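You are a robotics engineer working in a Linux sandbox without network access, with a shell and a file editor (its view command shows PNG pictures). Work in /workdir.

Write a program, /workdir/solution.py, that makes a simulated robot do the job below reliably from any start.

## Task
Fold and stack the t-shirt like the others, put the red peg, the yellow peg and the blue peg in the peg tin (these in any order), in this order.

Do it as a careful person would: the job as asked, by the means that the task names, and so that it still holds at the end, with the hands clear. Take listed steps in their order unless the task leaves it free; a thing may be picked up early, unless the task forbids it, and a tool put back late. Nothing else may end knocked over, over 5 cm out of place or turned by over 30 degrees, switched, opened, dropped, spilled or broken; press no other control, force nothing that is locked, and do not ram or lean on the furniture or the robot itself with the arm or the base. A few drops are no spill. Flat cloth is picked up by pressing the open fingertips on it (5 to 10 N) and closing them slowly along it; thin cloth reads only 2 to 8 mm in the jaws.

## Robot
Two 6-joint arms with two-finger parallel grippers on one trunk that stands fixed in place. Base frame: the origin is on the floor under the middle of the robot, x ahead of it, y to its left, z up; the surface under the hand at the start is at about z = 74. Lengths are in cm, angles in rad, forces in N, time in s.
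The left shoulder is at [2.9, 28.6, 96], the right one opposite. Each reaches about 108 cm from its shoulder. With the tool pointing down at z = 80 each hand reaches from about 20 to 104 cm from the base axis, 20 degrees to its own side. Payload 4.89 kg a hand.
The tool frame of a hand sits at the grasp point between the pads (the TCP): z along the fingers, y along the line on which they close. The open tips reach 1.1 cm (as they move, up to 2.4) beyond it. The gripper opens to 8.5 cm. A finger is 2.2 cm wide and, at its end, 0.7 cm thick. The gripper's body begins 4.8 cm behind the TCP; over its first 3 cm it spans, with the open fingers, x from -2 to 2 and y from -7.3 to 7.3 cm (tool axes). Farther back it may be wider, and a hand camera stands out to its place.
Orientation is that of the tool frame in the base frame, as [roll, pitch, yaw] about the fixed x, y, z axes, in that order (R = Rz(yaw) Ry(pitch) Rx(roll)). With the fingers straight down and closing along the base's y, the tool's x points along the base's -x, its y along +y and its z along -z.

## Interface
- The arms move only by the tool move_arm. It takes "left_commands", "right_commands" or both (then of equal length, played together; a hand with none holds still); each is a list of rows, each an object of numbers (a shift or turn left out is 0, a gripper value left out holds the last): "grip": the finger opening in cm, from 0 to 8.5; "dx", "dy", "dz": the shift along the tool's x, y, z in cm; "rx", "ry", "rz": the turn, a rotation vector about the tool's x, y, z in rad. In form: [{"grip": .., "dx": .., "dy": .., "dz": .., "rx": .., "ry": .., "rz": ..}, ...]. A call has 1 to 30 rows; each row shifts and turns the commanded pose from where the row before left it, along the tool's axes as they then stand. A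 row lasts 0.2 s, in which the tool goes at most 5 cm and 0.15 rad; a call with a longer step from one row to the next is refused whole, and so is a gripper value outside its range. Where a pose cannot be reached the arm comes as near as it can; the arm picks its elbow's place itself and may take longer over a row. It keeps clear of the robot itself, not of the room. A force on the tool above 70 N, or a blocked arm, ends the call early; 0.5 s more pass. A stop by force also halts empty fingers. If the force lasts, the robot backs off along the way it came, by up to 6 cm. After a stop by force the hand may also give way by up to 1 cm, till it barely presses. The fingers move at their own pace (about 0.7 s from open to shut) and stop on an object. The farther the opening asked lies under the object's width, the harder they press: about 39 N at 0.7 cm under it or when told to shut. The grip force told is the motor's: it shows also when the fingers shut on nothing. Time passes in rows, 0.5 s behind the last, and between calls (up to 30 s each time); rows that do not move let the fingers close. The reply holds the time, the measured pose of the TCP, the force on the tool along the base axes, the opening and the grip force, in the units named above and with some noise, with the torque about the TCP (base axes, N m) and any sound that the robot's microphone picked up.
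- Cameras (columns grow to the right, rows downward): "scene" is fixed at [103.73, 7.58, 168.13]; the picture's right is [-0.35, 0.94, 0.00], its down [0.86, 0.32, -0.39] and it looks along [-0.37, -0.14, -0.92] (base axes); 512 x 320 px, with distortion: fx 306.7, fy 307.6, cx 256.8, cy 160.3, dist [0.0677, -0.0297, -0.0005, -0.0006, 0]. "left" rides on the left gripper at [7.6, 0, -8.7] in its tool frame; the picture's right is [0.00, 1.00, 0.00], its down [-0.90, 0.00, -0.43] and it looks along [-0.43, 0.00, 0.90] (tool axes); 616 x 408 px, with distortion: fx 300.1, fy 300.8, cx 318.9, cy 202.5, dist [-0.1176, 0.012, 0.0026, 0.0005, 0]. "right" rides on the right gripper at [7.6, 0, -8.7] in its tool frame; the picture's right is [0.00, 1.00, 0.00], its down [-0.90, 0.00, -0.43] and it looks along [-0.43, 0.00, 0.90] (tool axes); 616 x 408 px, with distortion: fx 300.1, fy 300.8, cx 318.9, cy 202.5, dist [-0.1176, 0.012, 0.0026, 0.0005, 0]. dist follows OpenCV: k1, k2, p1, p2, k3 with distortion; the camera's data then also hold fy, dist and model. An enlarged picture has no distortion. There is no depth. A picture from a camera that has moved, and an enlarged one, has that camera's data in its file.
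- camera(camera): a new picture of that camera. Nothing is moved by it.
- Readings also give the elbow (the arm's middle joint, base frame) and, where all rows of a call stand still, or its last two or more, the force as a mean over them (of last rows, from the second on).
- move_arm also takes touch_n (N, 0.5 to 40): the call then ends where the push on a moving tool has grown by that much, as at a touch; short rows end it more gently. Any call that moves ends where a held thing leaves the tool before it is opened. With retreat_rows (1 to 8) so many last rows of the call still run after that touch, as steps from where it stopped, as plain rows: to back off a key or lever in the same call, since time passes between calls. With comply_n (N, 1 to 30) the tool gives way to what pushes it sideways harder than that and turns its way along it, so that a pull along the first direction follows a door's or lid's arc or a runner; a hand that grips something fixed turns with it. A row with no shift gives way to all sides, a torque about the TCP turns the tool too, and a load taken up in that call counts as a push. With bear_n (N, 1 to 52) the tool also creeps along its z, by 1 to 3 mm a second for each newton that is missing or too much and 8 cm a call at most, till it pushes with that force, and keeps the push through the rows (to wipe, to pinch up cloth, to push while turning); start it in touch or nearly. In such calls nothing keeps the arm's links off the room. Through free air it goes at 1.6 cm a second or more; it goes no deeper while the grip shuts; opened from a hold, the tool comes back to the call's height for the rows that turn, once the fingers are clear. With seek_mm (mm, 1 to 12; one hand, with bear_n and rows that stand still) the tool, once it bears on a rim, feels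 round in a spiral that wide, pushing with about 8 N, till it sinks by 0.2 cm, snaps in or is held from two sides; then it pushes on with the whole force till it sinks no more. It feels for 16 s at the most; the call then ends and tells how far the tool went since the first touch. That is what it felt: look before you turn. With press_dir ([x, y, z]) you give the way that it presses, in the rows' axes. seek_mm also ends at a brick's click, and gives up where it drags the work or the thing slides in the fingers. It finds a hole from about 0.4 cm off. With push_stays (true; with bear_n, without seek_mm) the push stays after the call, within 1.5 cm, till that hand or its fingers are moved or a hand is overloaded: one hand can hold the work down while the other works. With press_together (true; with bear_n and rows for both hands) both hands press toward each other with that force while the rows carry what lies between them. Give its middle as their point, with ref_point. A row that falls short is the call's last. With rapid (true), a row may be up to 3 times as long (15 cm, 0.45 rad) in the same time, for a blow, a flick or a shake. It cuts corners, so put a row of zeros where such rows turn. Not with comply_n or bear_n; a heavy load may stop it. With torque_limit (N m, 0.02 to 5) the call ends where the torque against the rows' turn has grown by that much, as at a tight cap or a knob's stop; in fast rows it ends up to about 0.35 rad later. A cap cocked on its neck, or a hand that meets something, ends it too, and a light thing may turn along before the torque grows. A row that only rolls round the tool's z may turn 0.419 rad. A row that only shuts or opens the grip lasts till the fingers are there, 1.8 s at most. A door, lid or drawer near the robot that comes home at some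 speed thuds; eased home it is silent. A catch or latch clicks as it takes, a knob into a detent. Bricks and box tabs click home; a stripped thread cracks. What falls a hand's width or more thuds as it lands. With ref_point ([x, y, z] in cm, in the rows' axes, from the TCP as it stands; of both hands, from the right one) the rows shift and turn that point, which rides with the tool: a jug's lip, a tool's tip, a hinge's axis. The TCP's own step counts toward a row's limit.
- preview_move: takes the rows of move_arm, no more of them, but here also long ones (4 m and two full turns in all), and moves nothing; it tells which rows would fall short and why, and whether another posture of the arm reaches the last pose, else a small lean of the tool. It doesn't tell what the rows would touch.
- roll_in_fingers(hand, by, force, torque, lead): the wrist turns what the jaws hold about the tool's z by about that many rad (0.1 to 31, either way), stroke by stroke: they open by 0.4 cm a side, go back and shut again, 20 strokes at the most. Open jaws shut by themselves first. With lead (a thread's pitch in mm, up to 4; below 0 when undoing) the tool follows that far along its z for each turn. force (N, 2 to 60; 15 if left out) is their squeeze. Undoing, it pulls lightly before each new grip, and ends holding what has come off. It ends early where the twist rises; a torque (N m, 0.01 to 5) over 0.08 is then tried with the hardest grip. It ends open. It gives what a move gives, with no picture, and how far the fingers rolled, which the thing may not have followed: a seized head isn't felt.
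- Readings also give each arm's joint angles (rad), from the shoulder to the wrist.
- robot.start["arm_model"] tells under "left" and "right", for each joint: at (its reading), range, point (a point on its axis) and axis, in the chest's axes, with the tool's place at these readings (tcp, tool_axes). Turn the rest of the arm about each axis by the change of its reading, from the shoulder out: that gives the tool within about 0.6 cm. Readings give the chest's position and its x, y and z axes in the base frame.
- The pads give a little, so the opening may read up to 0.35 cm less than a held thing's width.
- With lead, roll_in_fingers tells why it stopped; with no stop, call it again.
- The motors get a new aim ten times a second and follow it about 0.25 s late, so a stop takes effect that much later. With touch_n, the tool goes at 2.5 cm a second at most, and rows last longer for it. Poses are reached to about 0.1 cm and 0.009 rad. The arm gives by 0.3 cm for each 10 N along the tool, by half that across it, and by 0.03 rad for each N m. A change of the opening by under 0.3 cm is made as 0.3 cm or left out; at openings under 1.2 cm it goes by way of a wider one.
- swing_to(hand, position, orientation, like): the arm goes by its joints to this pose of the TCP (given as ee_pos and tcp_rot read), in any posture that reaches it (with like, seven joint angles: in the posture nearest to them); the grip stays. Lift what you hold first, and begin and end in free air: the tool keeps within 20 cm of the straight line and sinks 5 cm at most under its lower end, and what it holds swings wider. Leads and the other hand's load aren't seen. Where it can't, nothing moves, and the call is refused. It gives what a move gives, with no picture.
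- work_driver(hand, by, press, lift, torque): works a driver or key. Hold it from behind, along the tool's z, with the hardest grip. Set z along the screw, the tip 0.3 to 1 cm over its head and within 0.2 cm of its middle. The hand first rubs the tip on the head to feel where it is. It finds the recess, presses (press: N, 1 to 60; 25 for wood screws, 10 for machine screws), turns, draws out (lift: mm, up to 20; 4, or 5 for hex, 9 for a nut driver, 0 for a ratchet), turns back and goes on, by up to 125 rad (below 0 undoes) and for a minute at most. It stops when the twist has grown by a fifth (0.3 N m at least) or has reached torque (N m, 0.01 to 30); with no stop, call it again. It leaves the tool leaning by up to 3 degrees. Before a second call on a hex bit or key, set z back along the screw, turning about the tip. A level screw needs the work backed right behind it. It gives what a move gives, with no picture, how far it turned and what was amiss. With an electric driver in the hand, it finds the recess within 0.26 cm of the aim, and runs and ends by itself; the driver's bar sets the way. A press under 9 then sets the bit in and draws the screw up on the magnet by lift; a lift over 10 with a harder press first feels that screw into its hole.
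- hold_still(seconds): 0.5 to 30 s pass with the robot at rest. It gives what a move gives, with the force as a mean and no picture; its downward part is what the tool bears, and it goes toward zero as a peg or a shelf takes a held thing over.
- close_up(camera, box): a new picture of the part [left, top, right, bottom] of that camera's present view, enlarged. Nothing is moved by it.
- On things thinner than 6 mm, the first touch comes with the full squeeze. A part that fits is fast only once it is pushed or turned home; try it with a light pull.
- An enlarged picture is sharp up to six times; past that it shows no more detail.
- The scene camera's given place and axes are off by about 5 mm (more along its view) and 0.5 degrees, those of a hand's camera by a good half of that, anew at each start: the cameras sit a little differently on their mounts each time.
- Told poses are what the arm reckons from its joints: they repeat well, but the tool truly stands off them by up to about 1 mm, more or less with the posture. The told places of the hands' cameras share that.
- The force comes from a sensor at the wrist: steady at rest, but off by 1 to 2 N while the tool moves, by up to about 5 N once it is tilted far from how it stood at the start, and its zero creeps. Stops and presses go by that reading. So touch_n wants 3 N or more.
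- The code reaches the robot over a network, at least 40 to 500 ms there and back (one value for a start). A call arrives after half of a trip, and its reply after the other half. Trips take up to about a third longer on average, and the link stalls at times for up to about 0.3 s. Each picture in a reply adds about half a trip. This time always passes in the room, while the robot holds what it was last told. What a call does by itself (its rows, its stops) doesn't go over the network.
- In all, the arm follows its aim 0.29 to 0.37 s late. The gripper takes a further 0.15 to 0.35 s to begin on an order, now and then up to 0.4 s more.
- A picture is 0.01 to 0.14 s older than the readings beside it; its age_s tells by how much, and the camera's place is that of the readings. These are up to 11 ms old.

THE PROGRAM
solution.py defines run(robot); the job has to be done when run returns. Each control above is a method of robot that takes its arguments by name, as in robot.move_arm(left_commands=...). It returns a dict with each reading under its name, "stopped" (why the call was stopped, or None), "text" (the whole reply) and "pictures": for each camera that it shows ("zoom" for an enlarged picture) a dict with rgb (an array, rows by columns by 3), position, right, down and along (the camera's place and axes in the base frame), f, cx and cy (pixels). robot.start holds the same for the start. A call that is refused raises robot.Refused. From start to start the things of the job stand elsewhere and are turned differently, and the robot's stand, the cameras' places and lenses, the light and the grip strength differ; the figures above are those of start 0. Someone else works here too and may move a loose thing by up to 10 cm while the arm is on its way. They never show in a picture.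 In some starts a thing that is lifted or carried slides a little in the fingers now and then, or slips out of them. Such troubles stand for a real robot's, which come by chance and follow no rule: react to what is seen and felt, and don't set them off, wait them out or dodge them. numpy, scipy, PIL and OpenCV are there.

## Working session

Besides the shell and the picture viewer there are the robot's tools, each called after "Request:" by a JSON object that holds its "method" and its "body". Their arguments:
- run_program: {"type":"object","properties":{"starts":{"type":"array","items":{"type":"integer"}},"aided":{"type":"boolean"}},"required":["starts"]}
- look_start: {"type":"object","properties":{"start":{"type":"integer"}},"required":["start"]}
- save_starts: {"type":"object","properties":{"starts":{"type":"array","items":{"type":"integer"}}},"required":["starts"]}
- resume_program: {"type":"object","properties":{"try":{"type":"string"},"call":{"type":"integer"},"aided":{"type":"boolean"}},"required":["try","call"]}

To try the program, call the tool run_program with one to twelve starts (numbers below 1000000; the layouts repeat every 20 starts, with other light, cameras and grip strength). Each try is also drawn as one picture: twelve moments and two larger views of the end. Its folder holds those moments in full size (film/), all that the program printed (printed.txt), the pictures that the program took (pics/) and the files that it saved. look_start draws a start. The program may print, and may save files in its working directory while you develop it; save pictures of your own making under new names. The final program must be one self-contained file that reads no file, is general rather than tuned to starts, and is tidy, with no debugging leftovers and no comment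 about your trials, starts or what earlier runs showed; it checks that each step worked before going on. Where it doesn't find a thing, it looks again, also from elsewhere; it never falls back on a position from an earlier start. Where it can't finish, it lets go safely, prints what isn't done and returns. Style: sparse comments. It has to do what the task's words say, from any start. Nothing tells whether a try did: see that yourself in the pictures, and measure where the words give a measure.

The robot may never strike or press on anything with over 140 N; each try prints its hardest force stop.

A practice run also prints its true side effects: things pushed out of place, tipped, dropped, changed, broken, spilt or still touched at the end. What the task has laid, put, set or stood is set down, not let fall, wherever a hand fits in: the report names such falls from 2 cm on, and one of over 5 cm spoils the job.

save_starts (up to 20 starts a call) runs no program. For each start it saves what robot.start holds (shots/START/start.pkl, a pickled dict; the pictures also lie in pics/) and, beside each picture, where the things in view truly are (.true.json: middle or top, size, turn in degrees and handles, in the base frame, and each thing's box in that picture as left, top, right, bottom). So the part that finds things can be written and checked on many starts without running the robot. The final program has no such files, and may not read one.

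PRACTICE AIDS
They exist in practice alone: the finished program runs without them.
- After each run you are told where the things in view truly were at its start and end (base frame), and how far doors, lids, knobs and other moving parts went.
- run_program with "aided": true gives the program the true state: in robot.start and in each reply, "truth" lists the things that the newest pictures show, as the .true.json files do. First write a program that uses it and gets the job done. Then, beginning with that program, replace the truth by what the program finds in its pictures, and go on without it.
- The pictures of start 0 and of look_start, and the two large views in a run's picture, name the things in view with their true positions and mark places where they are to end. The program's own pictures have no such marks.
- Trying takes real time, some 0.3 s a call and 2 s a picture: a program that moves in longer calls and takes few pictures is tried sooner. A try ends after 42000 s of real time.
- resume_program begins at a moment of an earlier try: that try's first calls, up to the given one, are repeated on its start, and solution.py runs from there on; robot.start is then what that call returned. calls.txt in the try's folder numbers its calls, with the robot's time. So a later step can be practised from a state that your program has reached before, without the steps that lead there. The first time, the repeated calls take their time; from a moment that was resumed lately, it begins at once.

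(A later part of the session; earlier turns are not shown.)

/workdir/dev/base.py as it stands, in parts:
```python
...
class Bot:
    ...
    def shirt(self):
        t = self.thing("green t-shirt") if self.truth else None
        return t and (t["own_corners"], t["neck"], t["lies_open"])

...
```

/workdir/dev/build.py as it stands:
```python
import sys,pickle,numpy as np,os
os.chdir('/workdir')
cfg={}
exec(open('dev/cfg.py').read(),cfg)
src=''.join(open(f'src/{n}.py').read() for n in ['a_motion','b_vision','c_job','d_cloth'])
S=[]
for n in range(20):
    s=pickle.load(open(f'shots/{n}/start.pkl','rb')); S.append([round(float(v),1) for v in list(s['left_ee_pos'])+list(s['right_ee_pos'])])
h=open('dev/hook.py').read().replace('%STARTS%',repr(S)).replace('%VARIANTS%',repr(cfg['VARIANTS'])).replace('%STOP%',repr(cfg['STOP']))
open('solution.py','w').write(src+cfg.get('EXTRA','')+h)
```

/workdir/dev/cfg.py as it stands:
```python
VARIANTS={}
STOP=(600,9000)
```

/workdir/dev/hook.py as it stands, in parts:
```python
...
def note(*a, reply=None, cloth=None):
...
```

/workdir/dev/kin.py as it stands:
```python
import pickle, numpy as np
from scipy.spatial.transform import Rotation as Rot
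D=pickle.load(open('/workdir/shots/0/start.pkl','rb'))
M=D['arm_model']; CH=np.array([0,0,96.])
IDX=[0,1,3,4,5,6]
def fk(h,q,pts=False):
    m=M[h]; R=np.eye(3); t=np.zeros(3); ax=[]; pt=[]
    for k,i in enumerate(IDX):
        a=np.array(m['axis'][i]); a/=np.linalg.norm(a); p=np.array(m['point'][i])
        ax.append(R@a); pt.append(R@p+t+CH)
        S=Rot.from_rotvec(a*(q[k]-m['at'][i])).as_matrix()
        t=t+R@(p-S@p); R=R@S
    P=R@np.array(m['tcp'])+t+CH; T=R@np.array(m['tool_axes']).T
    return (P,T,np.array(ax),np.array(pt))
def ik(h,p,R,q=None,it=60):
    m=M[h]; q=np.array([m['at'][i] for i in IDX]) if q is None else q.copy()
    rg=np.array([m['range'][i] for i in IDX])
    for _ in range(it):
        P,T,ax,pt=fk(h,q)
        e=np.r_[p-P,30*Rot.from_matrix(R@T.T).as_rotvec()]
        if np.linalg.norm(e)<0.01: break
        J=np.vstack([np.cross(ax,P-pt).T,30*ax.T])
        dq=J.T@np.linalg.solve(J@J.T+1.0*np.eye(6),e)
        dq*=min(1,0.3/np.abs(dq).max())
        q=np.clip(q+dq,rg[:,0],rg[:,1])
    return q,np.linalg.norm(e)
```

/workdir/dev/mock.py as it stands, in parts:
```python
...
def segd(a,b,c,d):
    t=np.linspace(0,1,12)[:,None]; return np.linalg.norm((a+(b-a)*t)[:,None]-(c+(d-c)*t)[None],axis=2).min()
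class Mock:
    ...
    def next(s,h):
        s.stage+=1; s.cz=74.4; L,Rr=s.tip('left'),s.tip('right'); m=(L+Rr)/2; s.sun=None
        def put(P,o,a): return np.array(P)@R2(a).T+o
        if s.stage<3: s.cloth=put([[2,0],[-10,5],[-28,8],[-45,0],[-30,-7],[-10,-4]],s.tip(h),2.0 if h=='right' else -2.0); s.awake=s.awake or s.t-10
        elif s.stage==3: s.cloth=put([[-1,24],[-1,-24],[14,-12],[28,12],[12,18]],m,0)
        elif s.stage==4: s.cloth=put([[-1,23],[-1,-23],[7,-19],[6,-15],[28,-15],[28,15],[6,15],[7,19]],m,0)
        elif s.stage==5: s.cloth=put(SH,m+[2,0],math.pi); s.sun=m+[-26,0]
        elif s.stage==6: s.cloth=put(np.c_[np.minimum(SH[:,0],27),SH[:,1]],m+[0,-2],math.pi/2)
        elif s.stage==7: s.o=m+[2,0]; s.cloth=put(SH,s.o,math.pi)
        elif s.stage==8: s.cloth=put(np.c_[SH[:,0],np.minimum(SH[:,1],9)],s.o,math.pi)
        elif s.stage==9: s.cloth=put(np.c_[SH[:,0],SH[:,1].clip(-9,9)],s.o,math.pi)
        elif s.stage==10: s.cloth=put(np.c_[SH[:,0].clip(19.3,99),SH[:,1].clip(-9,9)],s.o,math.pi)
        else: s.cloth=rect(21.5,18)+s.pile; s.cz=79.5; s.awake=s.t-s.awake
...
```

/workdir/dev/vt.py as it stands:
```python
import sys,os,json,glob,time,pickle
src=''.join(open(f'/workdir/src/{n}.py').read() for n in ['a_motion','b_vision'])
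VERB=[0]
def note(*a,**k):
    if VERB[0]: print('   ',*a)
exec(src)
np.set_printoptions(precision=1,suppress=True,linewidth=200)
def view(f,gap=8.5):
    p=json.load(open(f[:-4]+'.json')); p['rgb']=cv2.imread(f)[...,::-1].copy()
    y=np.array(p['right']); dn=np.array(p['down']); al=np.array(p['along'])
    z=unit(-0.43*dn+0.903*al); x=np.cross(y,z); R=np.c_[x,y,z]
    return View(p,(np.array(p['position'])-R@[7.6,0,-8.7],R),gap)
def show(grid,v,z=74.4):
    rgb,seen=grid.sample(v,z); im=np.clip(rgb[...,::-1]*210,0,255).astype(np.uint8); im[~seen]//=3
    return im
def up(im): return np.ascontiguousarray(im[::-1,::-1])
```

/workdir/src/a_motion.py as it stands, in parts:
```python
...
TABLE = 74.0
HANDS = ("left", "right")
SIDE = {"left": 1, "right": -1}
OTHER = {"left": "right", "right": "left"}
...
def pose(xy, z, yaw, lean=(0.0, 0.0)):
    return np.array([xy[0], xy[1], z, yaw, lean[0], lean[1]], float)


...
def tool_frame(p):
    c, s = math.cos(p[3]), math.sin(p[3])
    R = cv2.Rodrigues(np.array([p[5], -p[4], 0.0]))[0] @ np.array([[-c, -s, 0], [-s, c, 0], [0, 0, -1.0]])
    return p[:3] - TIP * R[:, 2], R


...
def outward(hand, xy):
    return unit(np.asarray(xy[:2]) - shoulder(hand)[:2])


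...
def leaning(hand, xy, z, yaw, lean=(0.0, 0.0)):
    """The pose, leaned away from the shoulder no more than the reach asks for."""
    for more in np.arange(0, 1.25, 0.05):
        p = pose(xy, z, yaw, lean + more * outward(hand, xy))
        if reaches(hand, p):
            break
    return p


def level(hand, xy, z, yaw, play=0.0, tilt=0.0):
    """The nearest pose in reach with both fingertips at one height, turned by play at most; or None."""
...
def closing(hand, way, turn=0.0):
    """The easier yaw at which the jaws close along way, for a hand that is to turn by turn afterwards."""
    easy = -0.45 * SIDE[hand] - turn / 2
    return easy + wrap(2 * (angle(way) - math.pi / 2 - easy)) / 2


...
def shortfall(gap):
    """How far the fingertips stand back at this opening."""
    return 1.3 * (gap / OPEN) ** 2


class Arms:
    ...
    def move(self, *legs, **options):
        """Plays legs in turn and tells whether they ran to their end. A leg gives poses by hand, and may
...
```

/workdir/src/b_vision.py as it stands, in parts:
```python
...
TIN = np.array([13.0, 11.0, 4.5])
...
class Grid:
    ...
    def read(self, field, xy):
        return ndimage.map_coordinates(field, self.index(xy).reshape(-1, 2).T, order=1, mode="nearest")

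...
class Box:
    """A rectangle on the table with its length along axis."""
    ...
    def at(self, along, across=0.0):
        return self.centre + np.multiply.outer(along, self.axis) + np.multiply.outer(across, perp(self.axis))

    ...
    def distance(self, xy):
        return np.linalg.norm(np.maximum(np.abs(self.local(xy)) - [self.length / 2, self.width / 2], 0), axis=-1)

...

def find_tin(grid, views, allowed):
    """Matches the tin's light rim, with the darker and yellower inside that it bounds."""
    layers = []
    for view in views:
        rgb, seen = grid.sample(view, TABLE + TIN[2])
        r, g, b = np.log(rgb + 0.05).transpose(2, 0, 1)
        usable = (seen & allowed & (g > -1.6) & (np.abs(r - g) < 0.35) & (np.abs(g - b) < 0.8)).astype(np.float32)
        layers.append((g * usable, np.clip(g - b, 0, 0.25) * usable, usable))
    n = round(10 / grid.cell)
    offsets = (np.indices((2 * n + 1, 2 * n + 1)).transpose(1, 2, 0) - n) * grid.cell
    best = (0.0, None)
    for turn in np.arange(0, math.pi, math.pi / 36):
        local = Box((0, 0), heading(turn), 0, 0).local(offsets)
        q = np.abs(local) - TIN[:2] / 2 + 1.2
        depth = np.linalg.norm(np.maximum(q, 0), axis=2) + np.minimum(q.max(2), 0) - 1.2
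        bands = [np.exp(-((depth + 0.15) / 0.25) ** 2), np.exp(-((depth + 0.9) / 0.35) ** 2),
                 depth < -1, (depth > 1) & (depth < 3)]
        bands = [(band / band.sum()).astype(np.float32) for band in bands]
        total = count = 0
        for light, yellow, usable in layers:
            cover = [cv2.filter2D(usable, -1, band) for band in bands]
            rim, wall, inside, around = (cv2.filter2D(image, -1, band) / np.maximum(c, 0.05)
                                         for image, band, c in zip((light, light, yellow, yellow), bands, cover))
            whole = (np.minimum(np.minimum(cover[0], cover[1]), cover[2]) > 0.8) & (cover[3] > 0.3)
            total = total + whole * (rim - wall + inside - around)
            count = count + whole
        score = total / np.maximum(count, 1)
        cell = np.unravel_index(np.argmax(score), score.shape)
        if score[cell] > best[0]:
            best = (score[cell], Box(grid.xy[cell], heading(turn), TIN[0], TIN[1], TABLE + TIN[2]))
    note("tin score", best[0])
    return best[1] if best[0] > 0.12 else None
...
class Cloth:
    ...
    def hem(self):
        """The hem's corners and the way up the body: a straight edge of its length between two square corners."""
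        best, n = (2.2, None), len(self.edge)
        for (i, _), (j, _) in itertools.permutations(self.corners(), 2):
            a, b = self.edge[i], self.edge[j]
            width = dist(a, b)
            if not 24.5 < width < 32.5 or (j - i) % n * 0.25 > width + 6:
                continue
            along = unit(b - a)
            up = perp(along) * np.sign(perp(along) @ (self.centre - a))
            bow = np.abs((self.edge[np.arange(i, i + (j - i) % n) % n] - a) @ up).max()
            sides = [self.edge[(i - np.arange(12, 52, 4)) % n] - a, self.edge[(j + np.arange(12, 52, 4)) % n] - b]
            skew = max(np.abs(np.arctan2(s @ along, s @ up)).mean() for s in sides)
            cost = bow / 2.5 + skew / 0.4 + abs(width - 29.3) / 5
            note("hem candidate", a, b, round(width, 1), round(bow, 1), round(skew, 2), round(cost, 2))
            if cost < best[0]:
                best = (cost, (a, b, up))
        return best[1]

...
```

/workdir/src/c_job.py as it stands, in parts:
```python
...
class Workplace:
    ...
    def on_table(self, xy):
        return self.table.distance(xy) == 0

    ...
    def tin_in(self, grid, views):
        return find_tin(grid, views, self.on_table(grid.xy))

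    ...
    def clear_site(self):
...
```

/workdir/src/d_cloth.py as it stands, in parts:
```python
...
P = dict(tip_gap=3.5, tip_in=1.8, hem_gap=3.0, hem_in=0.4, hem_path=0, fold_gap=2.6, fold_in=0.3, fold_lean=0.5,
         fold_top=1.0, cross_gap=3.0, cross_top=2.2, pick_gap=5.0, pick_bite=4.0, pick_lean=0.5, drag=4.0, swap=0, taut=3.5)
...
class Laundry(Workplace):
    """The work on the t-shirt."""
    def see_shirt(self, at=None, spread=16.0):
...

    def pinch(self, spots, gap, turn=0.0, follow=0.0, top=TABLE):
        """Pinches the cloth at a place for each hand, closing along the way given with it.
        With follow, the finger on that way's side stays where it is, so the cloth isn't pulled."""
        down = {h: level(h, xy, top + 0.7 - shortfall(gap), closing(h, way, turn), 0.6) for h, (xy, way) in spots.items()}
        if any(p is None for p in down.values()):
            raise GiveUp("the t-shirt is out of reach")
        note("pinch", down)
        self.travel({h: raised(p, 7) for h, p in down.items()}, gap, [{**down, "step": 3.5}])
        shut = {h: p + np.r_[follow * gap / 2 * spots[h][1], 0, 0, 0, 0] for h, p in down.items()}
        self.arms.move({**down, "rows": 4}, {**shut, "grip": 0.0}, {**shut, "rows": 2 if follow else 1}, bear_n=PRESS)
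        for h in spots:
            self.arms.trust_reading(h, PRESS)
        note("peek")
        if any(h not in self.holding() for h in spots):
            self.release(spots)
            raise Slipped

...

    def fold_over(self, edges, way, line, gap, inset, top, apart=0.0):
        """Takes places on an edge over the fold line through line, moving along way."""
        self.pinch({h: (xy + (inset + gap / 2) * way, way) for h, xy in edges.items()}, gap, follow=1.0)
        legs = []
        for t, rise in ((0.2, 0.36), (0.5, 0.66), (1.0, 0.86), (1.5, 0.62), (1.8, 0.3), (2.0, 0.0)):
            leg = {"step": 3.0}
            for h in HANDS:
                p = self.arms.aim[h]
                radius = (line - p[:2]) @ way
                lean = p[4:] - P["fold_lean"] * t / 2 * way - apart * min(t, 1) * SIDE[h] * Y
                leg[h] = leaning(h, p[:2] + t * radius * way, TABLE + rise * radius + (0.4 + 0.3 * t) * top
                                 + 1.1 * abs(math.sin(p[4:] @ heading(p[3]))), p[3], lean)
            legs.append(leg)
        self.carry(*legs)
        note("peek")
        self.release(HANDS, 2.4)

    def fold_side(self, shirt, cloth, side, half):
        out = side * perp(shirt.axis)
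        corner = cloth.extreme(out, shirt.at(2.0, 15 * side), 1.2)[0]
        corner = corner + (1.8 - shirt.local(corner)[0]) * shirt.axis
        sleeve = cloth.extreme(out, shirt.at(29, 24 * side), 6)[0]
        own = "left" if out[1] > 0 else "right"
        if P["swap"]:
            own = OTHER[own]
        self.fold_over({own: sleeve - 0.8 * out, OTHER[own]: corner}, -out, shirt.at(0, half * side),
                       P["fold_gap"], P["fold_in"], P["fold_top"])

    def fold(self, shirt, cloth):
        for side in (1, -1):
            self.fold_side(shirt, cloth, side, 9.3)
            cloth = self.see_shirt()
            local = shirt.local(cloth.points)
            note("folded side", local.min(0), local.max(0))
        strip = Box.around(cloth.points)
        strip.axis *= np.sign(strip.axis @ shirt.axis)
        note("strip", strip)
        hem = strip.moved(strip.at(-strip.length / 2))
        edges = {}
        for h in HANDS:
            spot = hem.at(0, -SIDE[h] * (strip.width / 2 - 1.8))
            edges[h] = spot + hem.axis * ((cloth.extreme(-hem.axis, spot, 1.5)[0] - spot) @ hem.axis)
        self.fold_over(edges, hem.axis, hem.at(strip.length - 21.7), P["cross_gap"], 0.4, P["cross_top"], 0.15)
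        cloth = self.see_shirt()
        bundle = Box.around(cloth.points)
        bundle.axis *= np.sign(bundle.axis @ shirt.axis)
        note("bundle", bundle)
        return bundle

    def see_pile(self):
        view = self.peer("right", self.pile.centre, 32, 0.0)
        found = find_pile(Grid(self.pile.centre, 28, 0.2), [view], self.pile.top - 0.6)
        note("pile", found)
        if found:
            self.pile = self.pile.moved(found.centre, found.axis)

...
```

```bash
cd /workdir; python3 - <<'E'
s=open('src/b_vision.py').read()
s=s.replace("def find_tin(grid, views, allowed):","def find_tin(grid, views, table):")
s=s.replace('''        usable = (seen & allowed & (g''','''        behind = grid.xy + (grid.xy - view.at[:2]) * TIN[2] / (view.at[2] - TABLE - TIN[2])
        seen = seen & (table.distance(behind) == 0)
        usable = (seen & (g''')
s=s.replace("best, n = (2.2, None), len(self.edge)","best, n = (1.8, None), len(self.edge)")
s=s.replace('''            note("hem candidate"''','''            if cost < 3: note("hem candidate"''')
open('src/b_vision.py','w').write(s)
s=open('src/c_job.py').read()
s=s.replace("find_tin(grid, views, self.on_table(grid.xy))","find_tin(grid, views, Box(self.table.centre, self.table.axis, 77, 117))")
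open('src/c_job.py','w').write(s)
s=open('dev/mock.py').read()
s=s.replace("[[-1,24],[-1,-24],[14,-12],[28,12],[12,18]]","[[-1,24],[-1,-24],[14,-14],[28,2],[25,10],[16,11]]").replace("near<17","near<13.5")
open('dev/mock.py','w').write(s)
E
python3 dev/build.py; (python3 dev/mock.py 0 1 2 3 4 5 6 7 8 9 2>&1 | tr -s ' \n' ' ' | sed 's/start/\nstart/g; s/park //g') 
```

```text
start 0 t 317 cloth 179 stage 11 peg red right [ 93. -19.] 3.96 peg yellow right [65. 30.] 1.95 peg blue right [ 92. -28.] 4.22 call 118 stage 8 arms 13 apart call 127 stage 9 arms 13 apart Not done: the tin cannot be made out 
start 1 t 303 cloth 179 stage 11 peg red left [68.5 33. ] 4.36 peg yellow left [53.5 33. ] 4.47 
start 2 t 285 cloth 178 stage 11 peg blue left [86.5 30. ] 4.24 call 118 stage 7 arms 8 apart call 120 stage 8 arms 7 apart call 121 stage 8 arms 7 apart call 127 stage 8 arms 8 apart call 129 stage 9 arms 7 apart call 130 stage 9 arms 7 apart Not done: not all pegs are in the tin 
start 3 t 413 cloth 180 stage 11 peg yellow left [58.5 33. ] 3.94 peg blue left [93.5 22. ] 1.95 call 142 stage 8 arms 13 apart call 151 stage 9 arms 13 apart Not done: the tin cannot be made out 
start 4 t 353 cloth 179 stage 11 tin [96. 17.] 1.99 peg red left [69. 33.] 4.95 peg yellow left [84. 32.] 4.07 peg blue left [54. 33.] 4.45 call 142 stage 7 arms 11 apart call 144 stage 8 arms 11 apart call 145 stage 8 arms 10 apart call 151 stage 8 arms 11 apart call 153 stage 9 arms 10 apart call 154 stage 9 arms 10 apart Not done: the tin cannot be made out 
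start 5 t 336 cloth 180 stage 11 tin [93.5 27.5] 2.51 peg red left [66.5 32.5] 4.45 peg yellow left [ 56.5 -32.5] 4.45 peg blue left [52.5 31.5] 3.40 call 132 stage 8 arms 13 apart call 141 stage 9 arms 13 apart 
start 6 t 331 cloth 178 stage 11 tin [95. 8.] 2.45 peg red left [54. 32.] 3.95 peg yellow left [87. 24.] 3.93 call 132 stage 8 arms 13 apart call 141 stage 9 arms 13 apart Not done: the tin cannot be made out 
start 7 t 315 cloth 178 stage 11 tin [87.5 29.5] 2.44 peg yellow left [49.5 33.5] 4.75 peg blue left [85.5 44.5] 4.23 call 118 stage 8 arms 13 apart call 127 stage 9 arms 13 apart Not done: not all pegs are in the tin 
start 8 t 417 cloth 179 stage 11 peg yellow left [54.5 32.5] 4.45 peg blue left [74.5 38.5] 4.10 call 128 stage 8 arms 13 apart call 137 stage 9 arms 13 apart 
start 9 t 318 cloth 180 stage 11 peg red left [87.5 25. ] 4.00 peg yellow left [ 55.5 -33. ] 4.95 peg blue left [70.5 30. ] 1.95 
```

```bash
cd /workdir; python3 dev/mock.py 1 >/dev/null; grep -v "^  #" /tmp/mock/log.txt | cut -c1-220 | sed -n '/stacked/,$p' | head -40;  python3 dev/mock.py 7 >/dev/null; grep -v "^  #" /tmp/mock/log.txt | cut -c1-220 | sed -n '/stacked/,$p' | head -24
```

```text
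stacked [-10.8  -9. ] [10.8  9. ] Box(85.9,-49.0 180deg 21.6x18.0 top 74.0) map12
tin score 0.49
pinpoint the tin Box(94.7,19.5 100deg 13.0x11.0 top 78.5)
inside {}
pinpoint the red peg Box(68.5,33.0 0deg 7.8x2.1 top 74.0)
tin score 0.49
pinpoint the tin Box(94.7,19.5 100deg 13.0x11.0 top 78.5)
inside {red:[95.  16.6]}
pinpoint the yellow peg Box(53.5,33.0 0deg 8.0x2.1 top 74.0)
tin score 0.26
pinpoint the tin Box(96.7,19.9 100deg 13.0x11.0 top 78.5)
inside {red:[95.5 16.6] yellow:[94.5 22.6]}
pinpoint the blue peg Box(83.1,37.1 -158deg 8.1x2.1 top 74.0)
tin score 0.19
tin score 0.17
tin score 0.18
tin score 0.17
stacked [-10.8  -9. ] [10.8  9. ] Box(73.3,-35.1 180deg 21.6x18.0 top 74.0) map12
tin score 0.48
pinpoint the tin Box(87.5,29.5 100deg 13.0x11.0 top 78.5)
tin score 0.49
pinpoint the tin Box(86.2,26.2 100deg 13.0x11.0 top 78.5)
tin score 0.49
pinpoint the tin Box(86.2,26.2 100deg 13.0x11.0 top 78.5)
inside {}
pinpoint the red peg Box(73.7,41.6 94deg 8.0x2.1 top 74.0)
tin score 0.49
pinpoint the tin Box(86.2,26.2 100deg 13.0x11.0 top 78.5)
inside {red:[86.6 23.2]}
pinpoint the yellow peg Box(49.5,33.5 0deg 8.0x2.1 top 74.0)
tin score 0.26
tin score 0.26
tin score 0.28
tin score 0.26
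```

```bash
cd /workdir; sed -i 's/whole = (np.minimum(np.minimum(cover\[0\], cover\[1\]), cover\[2\]) > 0.8) & (cover\[3\] > 0.3)/whole = (cover[0] > 0.8) \& (cover[1] > 0.55) \& (cover[2] > 0.15) \& (cover[3] > 0.3)/' src/b_vision.py; cat > dev/armtest.py <<'E'
exec(open('/workdir/dev/vt.py').read())
sys.path.insert(0,'/workdir/dev')
from kin import ik,fk
from mock import segd
def pts(h,p):
    t,R=tool_frame(p); q=None
    q,e=ik(h,t,R,None,200)
    return np.vstack([fk(h,q)[3][2:],t-8*R[:,2]]),e
def apart(pl,pr):
    (A,e1),(B,e2)=pts('left',pl),pts('right',pr)
    return min(segd(A[a],A[a+1],B[b],B[b+1]) for a in range(4) for b in range(4)),max(e1,e2)
if __name__=='__main__':
  for far in (77,82,87,90):
    for mid in (0,7):
      for side in (-1,1):
        own='left' if side>0 else 'right'
        out=[]
        for swap in (0,1):
          for tilt in (0,0.3):
            hs,hh=(own,OTHER[own]) if not swap else (OTHER[own],own)
            r=[]
            for ys,yh,ly in ((21.5,13.4,0),(-2,6.5,0.5),(-2,6.5,0)):
                ps=level(hs,(far-29.5,mid+side*ys),74.5,0,0.6,tilt); ph=level(hh,(far-2,mid+side*yh),74.5,0,0.6)
                if ph is None: r.append('--'); continue
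                ps[5]+=ly*side; ph[5]+=ly*side
                d,e=apart(*((ps,ph) if hs=='left' else (ph,ps))); r.append('%2.0f%s'%(d,'!' if e>.2 else ''))
            out.append('sw%d t%.1f lean %.2f '%(swap,tilt,ph[4] if ph is not None else 9)+' '.join(r))
        print(far,mid,side,' | '.join(out))
E
python3 dev/armtest.py; python3 - <<'E'
exec(open('/workdir/dev/armtest.py').read().split("if __name__")[0])
print(pts('right',pose((60,-15),74,0))[0]); print(pts('left',pose((80,-13),74,0))[0])
E
```

```text
77 0 -1 sw0 t0.0 lean 0.00 25 19 21 | sw0 t0.3 lean 0.00 29 24 26 | sw1 t0.0 lean 0.00 18 23 24 | sw1 t0.3 lean 0.00 24 27 28
77 0 1 sw0 t0.0 lean 0.00 25 19 21 | sw0 t0.3 lean 0.00 29 24 26 | sw1 t0.0 lean 0.00 18 23 24 | sw1 t0.3 lean 0.00 24 27 28
77 7 -1 sw0 t0.0 lean 0.00 24 18 21 | sw0 t0.3 lean 0.00 28 24 26 | sw1 t0.0 lean 0.00 20 24 24 | sw1 t0.3 lean 0.00 26 28 28
77 7 1 sw0 t0.0 lean 0.00 21 20 22 | sw0 t0.3 lean 0.00 25 24 26 | sw1 t0.0 lean 0.00 17 22 23 | sw1 t0.3 lean 0.00 23 27 27
82 0 -1 sw0 t0.0 lean 0.00 22 19 21 | sw0 t0.3 lean 0.00 25 24 25 | sw1 t0.0 lean 0.00 19 23 23 | sw1 t0.3 lean 0.00 24 27 28
82 0 1 sw0 t0.0 lean 0.00 22 19 21 | sw0 t0.3 lean 0.00 25 24 25 | sw1 t0.0 lean 0.00 19 23 23 | sw1 t0.3 lean 0.00 24 27 27
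82 7 -1 sw0 t0.0 lean 0.00 24 19 21 | sw0 t0.3 lean 0.00 28 24 24 | sw1 t0.0 lean 0.00 21 23! 24 | sw1 t0.3 lean 0.00 24 27! 28
82 7 1 sw0 t0.0 lean 0.15 18 16 18 | sw0 t0.3 lean 0.15 22 20 22 | sw1 t0.0 lean 0.00 17 22 23 | sw1 t0.3 lean 0.00 23 26 27
87 0 -1 sw0 t0.0 lean 0.15 17 16 17 | sw0 t0.3 lean 0.15 21 20 21 | sw1 t0.0 lean 0.00 19 22! 23 | sw1 t0.3 lean 0.00 22 26! 27
87 0 1 sw0 t0.0 lean 0.15 17 16 17 | sw0 t0.3 lean 0.15 21 20 21 | sw1 t0.0 lean 0.00 19 22! 23 | sw1 t0.3 lean 0.00 22 26! 27
87 7 -1 sw0 t0.0 lean 0.00 21 18 20 | sw0 t0.3 lean 0.00 25 23 22 | sw1 t0.0 lean 0.00 20 16! 24 | sw1 t0.3 lean 0.00 22 19! 28
87 7 1 sw0 t0.0 lean 0.35 14 11 12 | sw0 t0.3 lean 0.35 17 16 17 | sw1 t0.0 lean 0.00 18 22 23 | sw1 t0.3 lean 0.00 21 26 27
90 0 -1 sw0 t0.0 lean 0.25 15 13 15 | sw0 t0.3 lean 0.25 19 18 19 | sw1 t0.0 lean 0.00 18 17! 23 | sw1 t0.3 lean 0.00 20 19! 27
90 0 1 sw0 t0.0 lean 0.25 15 13 15 | sw0 t0.3 lean 0.25 19 18 19 | sw1 t0.0 lean 0.00 18 17! 23 | sw1 t0.3 lean 0.00 20 19! 27
90 7 -1 sw0 t0.0 lean 0.10 18 17 18 | sw0 t0.3 lean 0.10 22 21 20 | sw1 t0.0 lean 0.10 18 14! 21 | sw1 t0.3 lean 0.10 20 16! 25
90 7 1 sw0 t0.0 lean 0.45 14  9 10 | sw0 t0.3 lean 0.45 16 13 14 | sw1 t0.0 lean 0.00 17 22 23 | sw1 t0.3 lean 0.00 20 26 27
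[[ 29.3 -35.6 131. ]
 [ 53.3 -29.7 100.6]
 [ 50.3 -17.4 100.6]
 [ 60.  -15.   90.6]
 [ 60.  -15.   84.4]]
[[ 42.7  21.5 102.2]
 [ 77.2   2.9 100.6]
 [ 71.2  -8.3 100.6]
 [ 80.  -13.   90.6]
 [ 80.  -13.   84.4]]
```

```bash
cd /workdir; python3 - <<'E'
s=open('src/d_cloth.py').read()
s=s.replace("def pinch(self, spots, gap, turn=0.0, follow=0.0, top=TABLE):","def pinch(self, spots, gap, turn=0.0, follow=0.0, top=TABLE, tilts=None):")
s=s.replace('''        down = {h: level(h, xy, top + 0.7 - shortfall(gap), closing(h, way, turn), 0.6) for h, (xy, way) in spots.items()}
''','''        down = {h: level(h, xy, top + 0.7 - shortfall(gap), closing(h, way, turn), 0.6, (tilts or {}).get(h, 0.0))
                for h, (xy, way) in spots.items()}
''')
s=s.replace("def fold_over(self, edges, way, line, gap, inset, top, apart=0.0):","def fold_over(self, edges, way, line, gap, inset, top, tilts):")
s=s.replace("gap, follow=1.0)\n        legs","gap, follow=1.0, tilts=tilts)\n        legs")
s=s.replace(" - apart * min(t, 1) * SIDE[h] * Y","")
s=s.replace('''        if P["swap"]:
            own = OTHER[own]
        self.fold_over({own: sleeve - 0.8 * out, OTHER[own]: corner}, -out, shirt.at(0, half * side),
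                       P["fold_gap"], P["fold_in"], P["fold_top"])''','''        self.fold_over({OTHER[own]: sleeve - 0.8 * out, own: corner}, -out, shirt.at(0, half * side),
                       P["fold_gap"], P["fold_in"], P["fold_top"], {OTHER[own]: 0.15})''')
s=s.replace('''P["cross_top"], 0.15)''','''P["cross_top"],
                       {h: 0.1 for h in HANDS})''')
s=s.replace(" swap=0,","")
open('src/d_cloth.py','w').write(s)
E
python3 dev/build.py; f(){ python3 dev/mock.py $@ 2>&1 | tr -s ' \n' ' ' | sed 's/start/\nstart/g; s/park //g'; }; f 3 4 5 10 11 12 13 > /tmp/a.txt & f 14 15 16 17 18 19 > /tmp/b.txt; wait; cat /tmp/a.txt /tmp/b.txt
```

```text
start 3 t 299 cloth 180 stage 11 peg yellow left [58.5 33. ] 3.94 peg blue left [93.5 22. ] 1.95 tin [92.5 19.5] 2.49 peg red left [74.5 30.5] 1.95 peg yellow left [ 53.5 -32.5] 4.45 peg blue left [61.5 30.5] 1.95 
start 4 t 348 cloth 179 stage 11 tin [96. 17.] 1.99 peg red left [69. 33.] 4.95 peg yellow left [84. 32.] 4.07 peg blue left [54. 33.] 4.45 tin [99.5 10. ] 1.95 peg red left [ 54.5 -33. ] 4.50 peg yellow left [97.5 29. ] 3.95 peg blue left [83.5 30. ] 1.95 call 144 stage 8 right err 8.9 dq 0.17 [84. -3.5 89.9] [0.4 1.4 0. 1.1 2. 0.5] call 153 stage 9 left err 8.9 dq 0.17 [84. 3.6 89.9] [0.4 1.4 0. 1.1 2. 0.5] 
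start 5 t 351 cloth 180 stage 11 call 219 stage 11 right err 0.0 dq 0.02 [ 43.5 -40.5 76.7] [-0.3 0.2 2.5 2.8 1.6 -0.3] call 220 stage 11 right err 0.0 dq 0.00 [ 43.5 -40.5 76.7] [-0.3 0.2 2.5 2.8 1.6 -0.3] 
start 10 t 356 cloth 179 stage 11 
start 11 t 351 cloth 179 stage 11 peg red right [ 92. -24.] 4.07 peg yellow left [ 51. -33.] 4.41 peg blue left [88. 29.] 2.59 
start 12 t 356 cloth 180 stage 11 tin [94.5 27. ] 2.46 peg red left [78.5 32. ] 3.95 peg yellow left [57.5 32. ] 3.95 peg blue left [ 56.5 -32. ] 3.95 tin [101. -17.] 1.83 peg red left [95. 28.] 4.02 peg yellow right [ 61. -33.] 4.66 peg blue right [ 66. -42.] 4.40 
start 13 t 328 cloth 179 stage 11 tin [93. 22.] 2.59 peg yellow left [55. 33.] 4.95 peg blue left [60. 42.] 3.95 
start 14 t 352 cloth 179 stage 11 call 141 stage 8 right err 0.2 dq 0.24 [84.7 -3.7 89.9] [0.4 1.4 0. 1.3 2. 0.5] call 150 stage 9 left err 0.2 dq 0.24 [84.7 3.7 89.9] [0.4 1.4 0. 1.3 2. 0.5] 
start 15 t 350 cloth 179 stage 11 call 127 stage 8 right err 9.6 dq 0.20 [80. 2.1 89.9] [0.5 1.4 0. 1.1 2. 0.5] 
start 16 t 308 cloth 178 stage 11 tin [93.5 27.5] 2.51 peg red left [66.5 32.5] 4.45 peg yellow left [ 56.5 -32.5] 4.45 peg blue left [52.5 31.5] 3.40 peg red left [58.5 38.5] 4.01 peg yellow left [94.5 26.5] 4.04 peg blue left [53.5 47.5] 4.40 call 215 stage 11 left err 0.0 dq 0.63 [ 50.5 30. 100.4] [-0. -0.1 2. 1.9 1.6 -0.3] 
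start 17 t 349 cloth 179 stage 11 tin [93.5 20. ] 2.44 peg red left [ 56.5 -32. ] 3.95 peg yellow left [65.5 30. ] 1.95 peg blue left [50.5 30. ] 1.95 tin [90.5 5.5] 2.01 peg red left [89.5 21.5] 4.22 peg yellow left [ 52.5 -32.5] 4.03 peg blue left [ 43.5 -40.5] 3.47 
start 18 t 331 cloth 179 stage 11 tin [99.5 24.5] 2.25 peg red left [64.5 32.5] 4.45 peg yellow left [89.5 39.5] 2.95 tin [97. 15.] 1.99 call 141 stage 8 right err 0.2 dq 0.24 [84.7 -3.7 89.9] [0.4 1.4 0. 1.3 2. 0.5] call 150 stage 9 left err 0.2 dq 0.24 [84.7 3.7 89.9] [0.4 1.4 0. 1.3 2. 0.5] 
start 19 t 352 cloth 180 stage 11 tin [94.5 27. ] 2.46 peg red left [78.5 32. ] 3.95 peg yellow left [57.5 32. ] 3.95 peg blue left [ 56.5 -32. ] 3.95 tin [101. -17.] 1.83 peg red left [95. 28.] 4.02 peg yellow right [ 61. -33.] 4.66 peg blue right [ 66. -42.] 4.40 
```

```bash
cd /workdir; python3 - <<'E'
s=open('src/a_motion.py').read()
s=s.replace('''    """The pose, leaned away from the shoulder no more than the reach asks for."""
    for more in np.arange(0, 1.25, 0.05):
        p = pose(xy, z, yaw, lean + more * outward(hand, xy))''','''    """The pose, with its lean given up for one away from the shoulder as far as the reach asks for."""
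    for more in np.arange(0, 1.0, 0.025):
        p = pose(xy, z, yaw, np.multiply(lean, max(1 - 4 * more, 0)) + more * outward(hand, xy))''')
open('src/a_motion.py','w').write(s)
E
cat > dev/cfg.py <<'E'
VARIANTS={}
STOP=(600,1500)
EXTRA='''

def _dry(self):
    self.clear_site()
    f, m, z = self.far, self.middle, TABLE + 12
    self.see_shirt(self.heap.centre)
    self.see_shirt
    def go(l, r):
        self.arms.move({"left": l, "right": r, "step": 9}, {"left": l, "right": r})
    def both(x, y, z, span, line=Y, yaws=(-1.57, 1.57)):
        go(*[leaning(h, np.array([x, y]) + SIDE[h] * span / 2 * line, z, w) for h, w in zip(HANDS, yaws)])
    both(f + 1, m, TABLE + 35, 47); both(f - 35, m, z, 45)
    both(f - 49.5, m, TABLE + 43, 27); both(f - 48.5, m, TABLE + 31, 27); both(f - 2.5, m, z, 27)
    both(f - 2.5, m, z + 10, 27, Y, (-1.57, -1.57)); both(f - 19, m + 14, TABLE + 42, 27, -X, (0, 0)); both(f - 19, m - 10, z, 27, -X, (0, 0))
    both(f - 19, m - 10, z + 10, 40, Y, (0, 0)); both(f - 19, m - 10, z, 27, X, (0, 0)); both(f - 42, m, TABLE + 44, 27, Y, (1.57, 1.57)); both(f - 2.5, m, z, 27, Y, (1.57, 1.57))
    for side, own in ((-1, "right"), (1, "left")):
        both(f - 27, m, 125, 32, Y, (0, 0))
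        for ys, yh, ly in ((21.5, 13.4, 0), (-2, 6.5, 0.5)):
            ps = {OTHER[own]: leaning(OTHER[own], (f - 29.5, m + side * ys), z, 0, (0.15, side * ly)), own: leaning(own, (f - 2, m + side * yh), z, 0, (0, side * ly))}
            go(ps["left"], ps["right"])
    both(f - 27, m, 125, 32, Y, (0, 0))
    for x, lx in ((f - 2, 0), (f - 35.5, 0.5)):
        go(*[leaning(h, (x, m + 7.2 * SIDE[h]), z, -1.57 * SIDE[h], (lx, -0.1 * SIDE[h])) for h in HANDS])
    self.see_pile()
Laundry.do_shirt = _dry
'''
E
python3 dev/build.py; python3 dev/mock.py 3 16 12
```

```text
call 63 stage 0 left err 0.0 dq 0.64 [53.4  7.4 88.1] [ 0.5  0.3  2.2  3.   1.7 -1.1]
call 63 stage 0 right err 0.0 dq 0.64 [53.4 -7.4 88.1] [ 0.5  0.3  2.2  3.   1.7 -1.1]
start 3 t 160 cloth 0 stage 0 park peg yellow left [58.5 33. ] 3.94
 park peg blue left [93.5 22. ] 1.95

start 16 t 171 cloth 0 stage 0 park peg red left [58.5 38.5] 4.01
 park peg yellow left [94.5 26.5] 4.04
 park peg blue left [53.5 47.5] 4.40

call 84 stage 0 left err 0.0 dq 0.64 [53.4  7.4 88.1] [ 0.5  0.3  2.2  3.   1.7 -1.1]
call 84 stage 0 right err 0.0 dq 0.64 [53.4 -7.4 88.1] [ 0.5  0.3  2.2  3.   1.7 -1.1]
start 12 t 218 cloth 0 stage 0 park tin [101. -17.] 1.83
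 park peg red left [95. 28.] 4.02
 park peg yellow right [ 61. -33.] 4.66
 park peg blue right [ 66. -42.] 4.40
```

Request:
{"method": "run_program", "body": {"starts": [3,5,6,10,12,16], "aided": true}}

```text
start 3: the program ran to its end; ended at 2 s after 2 calls; force stops 0; side effects: none; picture: runs/006_start3/film.png
truly, at the start (base frame, cm): green t-shirt middle [90.2, -12.9, 77.0], its own corners (two of the hem, then the upper outer ends) [[86.6, -13.0, 74.1], [85.5, -7.2, 74.2], [85.0, -11.3, 76.3], [93.5, -11.8, 74.1]], the middle of its top edge [91.3, -5.8, 74.3], 21% lying open; red peg middle [71.1, 34.0, 74.8], turned 71.0 degrees; tin top [82.3, 33.8, 74.4], turned -88.0 degrees; yellow peg middle [65.1, 13.7, 74.8], turned -141.0 degrees; blue peg middle [84.3, 10.2, 74.8], turned 168.0 degrees; peg tin middle [82.3, 33.8, 76.2], turned -88.0 degrees
truly, at the end (base frame, cm): green t-shirt middle [90.2, -12.9, 77.0], its own corners (two of the hem, then the upper outer ends) [[86.6, -13.0, 74.1], [85.5, -7.2, 74.2], [85.0, -11.3, 76.3], [93.5, -11.8, 74.1]], the middle of its top edge [91.3, -5.8, 74.3], 21% lying open; red peg middle [71.1, 34.0, 74.8], turned 71.0 degrees; tin top [82.3, 33.8, 74.4], turned -88.0 degrees; yellow peg middle [65.1, 13.7, 74.8], turned -141.0 degrees; blue peg middle [84.3, 10.2, 74.8], turned 168.0 degrees
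 views += [self.arms.look(h) for h in HANDS]
              ~~~~~~~~~~~~~~^^^
  File "solution.py", line 145, in look
    note("look", hand, reply=self.reply)
    ~~~~^^^^^^^^^^^^^^^^^^^^^^^^^^^^^^^^
  File "solution.py", line 1140, in note
    s = "  #%d t=%.1f r=%.0f %s" % (_S["n"], reply["clock"], now - _S["last"], s)
                                             ~~~~~^^^^^^^^^
KeyError: 'clock'

start 5: the program ran to its end; ended at 2 s after 2 calls; force stops 0; side effects: none; picture: runs/006_start5/film.png
truly, at the start (base frame, cm): green t-shirt middle [87.6, -17.6, 77.0], its own corners (two of the hem, then the upper outer ends) [[84.0, -16.8, 74.1], [84.3, -10.9, 74.2], [82.9, -14.8, 76.3], [91.0, -17.3, 74.1]], the middle of its top edge [90.3, -10.9, 74.3], 21% lying open; red peg middle [66.1, 23.8, 74.8], turned 55.0 degrees; tin top [83.6, 17.5, 74.4], turned -108.0 degrees; yellow peg middle [64.6, 3.9, 74.8], turned 43.0 degrees; blue peg middle [80.5, 0.1, 74.8], turned -133.0 degrees
truly, at the end (base frame, cm): green t-shirt middle [87.6, -17.6, 77.0], its own corners (two of the hem, then the upper outer ends) [[84.0, -16.8, 74.1], [84.3, -10.9, 74.2], [82.9, -14.8, 76.3], [91.0, -17.3, 74.1]], the middle of its top edge [90.3, -10.9, 74.3], 21% lying open; red peg middle [66.1, 23.8, 74.8], turned 55.0 degrees; tin top [83.6, 17.5, 74.4], turned -108.0 degrees; yellow peg middle [64.6, 3.9, 74.8], turned 43.0 degrees; blue peg middle [80.5, 0.1, 74.8], turned -133.0 degrees
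 views += [self.arms.look(h) for h in HANDS]
              ~~~~~~~~~~~~~~^^^
  File "solution.py", line 145, in look
    note("look", hand, reply=self.reply)
    ~~~~^^^^^^^^^^^^^^^^^^^^^^^^^^^^^^^^
  File "solution.py", line 1140, in note
    s = "  #%d t=%.1f r=%.0f %s" % (_S["n"], reply["clock"], now - _S["last"], s)
                                             ~~~~~^^^^^^^^^
KeyError: 'clock'

start 6: the program ran to its end; ended at 2 s after 2 calls; force stops 0; side effects: none; picture: runs/006_start6/film.png
truly, at the start (base frame, cm): green t-shirt middle [74.6, -11.4, 77.0], its own corners (two of the hem, then the upper outer ends) [[70.9, -11.1, 74.1], [70.4, -5.3, 74.2], [69.5, -9.3, 76.3], [77.9, -10.5, 74.1]], the middle of its top edge [76.3, -4.3, 74.3], 21% lying open; red peg middle [57.2, 23.0, 74.8], turned -47.0 degrees; tin top [85.3, 7.6, 74.4], turned -82.0 degrees; yellow peg middle [65.1, -0.4, 74.8], turned 16.0 degrees; blue peg middle [68.4, 35.0, 74.8], turned 32.0 degrees; folded blue t-shirt middle [67.3, -40.4, 77.1], turned -99.0 degrees; folded yellow t-shirt middle [68.2, -41.9, 75.0], turned -102.0 degrees
truly, at the end (base frame, cm): green t-shirt middle [74.6, -11.4, 77.0], its own corners (two of the hem, then the upper outer ends) [[70.9, -11.1, 74.1], [70.4, -5.3, 74.2], [69.5, -9.3, 76.3], [77.9, -10.5, 74.1]], the middle of its top edge [76.3, -4.3, 74.3], 21% lying open; red peg middle [57.2, 23.0, 74.8], turned -47.0 degrees; tin top [85.3, 7.6, 74.4], turned -82.0 degrees; yellow peg middle [65.1, -0.4, 74.8], turned 16.0 degrees; blue peg middle [68.4, 35.0, 74.8], turned 32.0 degrees
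 views += [self.arms.look(h) for h in HANDS]
              ~~~~~~~~~~~~~~^^^
  File "solution.py", line 145, in look
    note("look", hand, reply=self.reply)
    ~~~~^^^^^^^^^^^^^^^^^^^^^^^^^^^^^^^^
  File "solution.py", line 1140, in note
    s = "  #%d t=%.1f r=%.0f %s" % (_S["n"], reply["clock"], now - _S["last"], s)
                                             ~~~~~^^^^^^^^^
KeyError: 'clock'

start 10: the program ran to its end; ended at 2 s after 2 calls; force stops 0; side effects: none; picture: runs/006_start10/film.png
truly, at the start (base frame, cm): green t-shirt middle [75.2, -35.3, 77.0], its own corners (two of the hem, then the upper outer ends) [[71.6, -34.6, 74.1], [71.8, -28.7, 74.2], [70.4, -32.6, 76.3], [78.6, -34.8, 74.1]], the middle of its top edge [77.8, -28.5, 74.3], 21% lying open; red peg middle [66.6, 23.1, 74.8], turned 72.0 degrees; tin top [73.1, 5.4, 74.4], turned -105.0 degrees; yellow peg middle [60.3, 19.9, 74.8], turned -72.0 degrees; blue peg middle [58.3, -14.3, 74.8], turned -143.0 degrees; peg tin middle [73.1, 5.4, 76.2], turned -105.0 degrees; folded blue t-shirt middle [73.1, -61.1, 77.1], turned -84.0 degrees; folded yellow t-shirt middle [74.5, -61.4, 75.0], turned -86.0 degrees
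truly, at the end (base frame, cm): green t-shirt middle [75.2, -35.3, 77.0], its own corners (two of the hem, then the upper outer ends) [[71.6, -34.6, 74.1], [71.8, -28.7, 74.2], [70.4, -32.6, 76.3], [78.6, -34.8, 74.1]], the middle of its top edge [77.8, -28.5, 74.3], 21% lying open; red peg middle [66.6, 23.1, 74.8], turned 72.0 degrees; tin top [73.1, 5.4, 74.4], turned -105.0 degrees; yellow peg middle [60.3, 19.9, 74.8], turned -72.0 degrees; blue peg middle [58.3, -14.3, 74.8], turned -143.0 degrees
 views += [self.arms.look(h) for h in HANDS]
              ~~~~~~~~~~~~~~^^^
  File "solution.py", line 145, in look
    note("look", hand, reply=self.reply)
    ~~~~^^^^^^^^^^^^^^^^^^^^^^^^^^^^^^^^
  File "solution.py", line 1140, in note
    s = "  #%d t=%.1f r=%.0f %s" % (_S["n"], reply["clock"], now - _S["last"], s)
                                             ~~~~~^^^^^^^^^
KeyError: 'clock'

start 12: the program ran to its end; ended at 2 s after 2 calls; force stops 0; side effects: none; picture: runs/006_start12/film.png
truly, at the start (base frame, cm): green t-shirt middle [80.6, -27.8, 77.0], its own corners (two of the hem, then the upper outer ends) [[77.4, -26.1, 74.1], [79.3, -20.5, 74.2], [76.8, -23.9, 76.3], [84.0, -28.4, 74.1]], the middle of its top edge [85.0, -22.1, 74.3], 21% lying open; red peg middle [85.0, 21.4, 74.8], turned 172.0 degrees; tin top [87.9, -2.3, 74.4], turned -108.0 degrees; yellow peg middle [82.9, 14.3, 74.8], turned 156.0 degrees; blue peg middle [69.7, 14.9, 74.8], turned -115.0 degrees; folded blue t-shirt middle [81.5, -62.3, 77.1], turned -90.0 degrees
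truly, at the end (base frame, cm): green t-shirt middle [80.6, -27.8, 77.0], its own corners (two of the hem, then the upper outer ends) [[77.4, -26.1, 74.1], [79.3, -20.5, 74.2], [76.8, -23.9, 76.3], [84.0, -28.4, 74.1]], the middle of its top edge [85.0, -22.1, 74.3], 21% lying open; red peg middle [85.0, 21.4, 74.8], turned 172.0 degrees; tin top [87.9, -2.3, 74.4], turned -108.0 degrees; yellow peg middle [82.9, 14.3, 74.8], turned 156.0 degrees; blue peg middle [69.7, 14.9, 74.8], turned -115.0 degrees
 views += [self.arms.look(h) for h in HANDS]
              ~~~~~~~~~~~~~~^^^
  File "solution.py", line 145, in look
    note("look", hand, reply=self.reply)
    ~~~~^^^^^^^^^^^^^^^^^^^^^^^^^^^^^^^^
  File "solution.py", line 1140, in note
    s = "  #%d t=%.1f r=%.0f %s" % (_S["n"], reply["clock"], now - _S["last"], s)
                                             ~~~~~^^^^^^^^^
KeyError: 'clock'

start 16: the program ran to its end; ended at 3 s after 2 calls; force stops 0; side effects: none; picture: runs/006_start16/film.png
truly, at the start (base frame, cm): green t-shirt middle [72.0, -5.2, 77.0], its own corners (two of the hem, then the upper outer ends) [[69.3, -2.7, 74.1], [72.5, 2.2, 74.2], [69.3, -0.4, 76.3], [75.1, -6.6, 74.1]], the middle of its top edge [77.7, -0.8, 74.3], 21% lying open; red peg middle [61.1, 9.3, 74.8], turned 86.0 degrees; tin top [77.2, 42.6, 74.4], turned 50.0 degrees; yellow peg middle [85.6, 18.8, 74.8], turned 148.0 degrees; blue peg middle [53.4, 11.6, 74.8], turned 146.0 degrees; folded blue t-shirt middle [73.9, -29.8, 77.1], turned -86.0 degrees; folded yellow t-shirt middle [75.2, -30.3, 75.0], turned -89.0 degrees; peg tin middle [77.2, 42.6, 76.2], turned 50.0 degrees
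truly, at the end (base frame, cm): green t-shirt middle [72.0, -5.2, 77.0], its own corners (two of the hem, then the upper outer ends) [[69.3, -2.7, 74.1], [72.5, 2.2, 74.2], [69.3, -0.4, 76.3], [75.1, -6.6, 74.1]], the middle of its top edge [77.7, -0.8, 74.3], 21% lying open; red peg middle [61.1, 9.3, 74.8], turned 86.0 degrees; tin top [77.2, 42.6, 74.4], turned 50.0 degrees; yellow peg middle [85.6, 18.8, 74.8], turned 148.0 degrees; blue peg middle [53.4, 11.6, 74.8], turned 146.0 degrees
 views += [self.arms.look(h) for h in HANDS]
              ~~~~~~~~~~~~~~^^^
  File "solution.py", line 145, in look
    note("look", hand, reply=self.reply)
    ~~~~^^^^^^^^^^^^^^^^^^^^^^^^^^^^^^^^
  File "solution.py", line 1140, in note
    s = "  #%d t=%.1f r=%.0f %s" % (_S["n"], reply["clock"], now - _S["last"], s)
                                             ~~~~~^^^^^^^^^
KeyError: 'clock'
```

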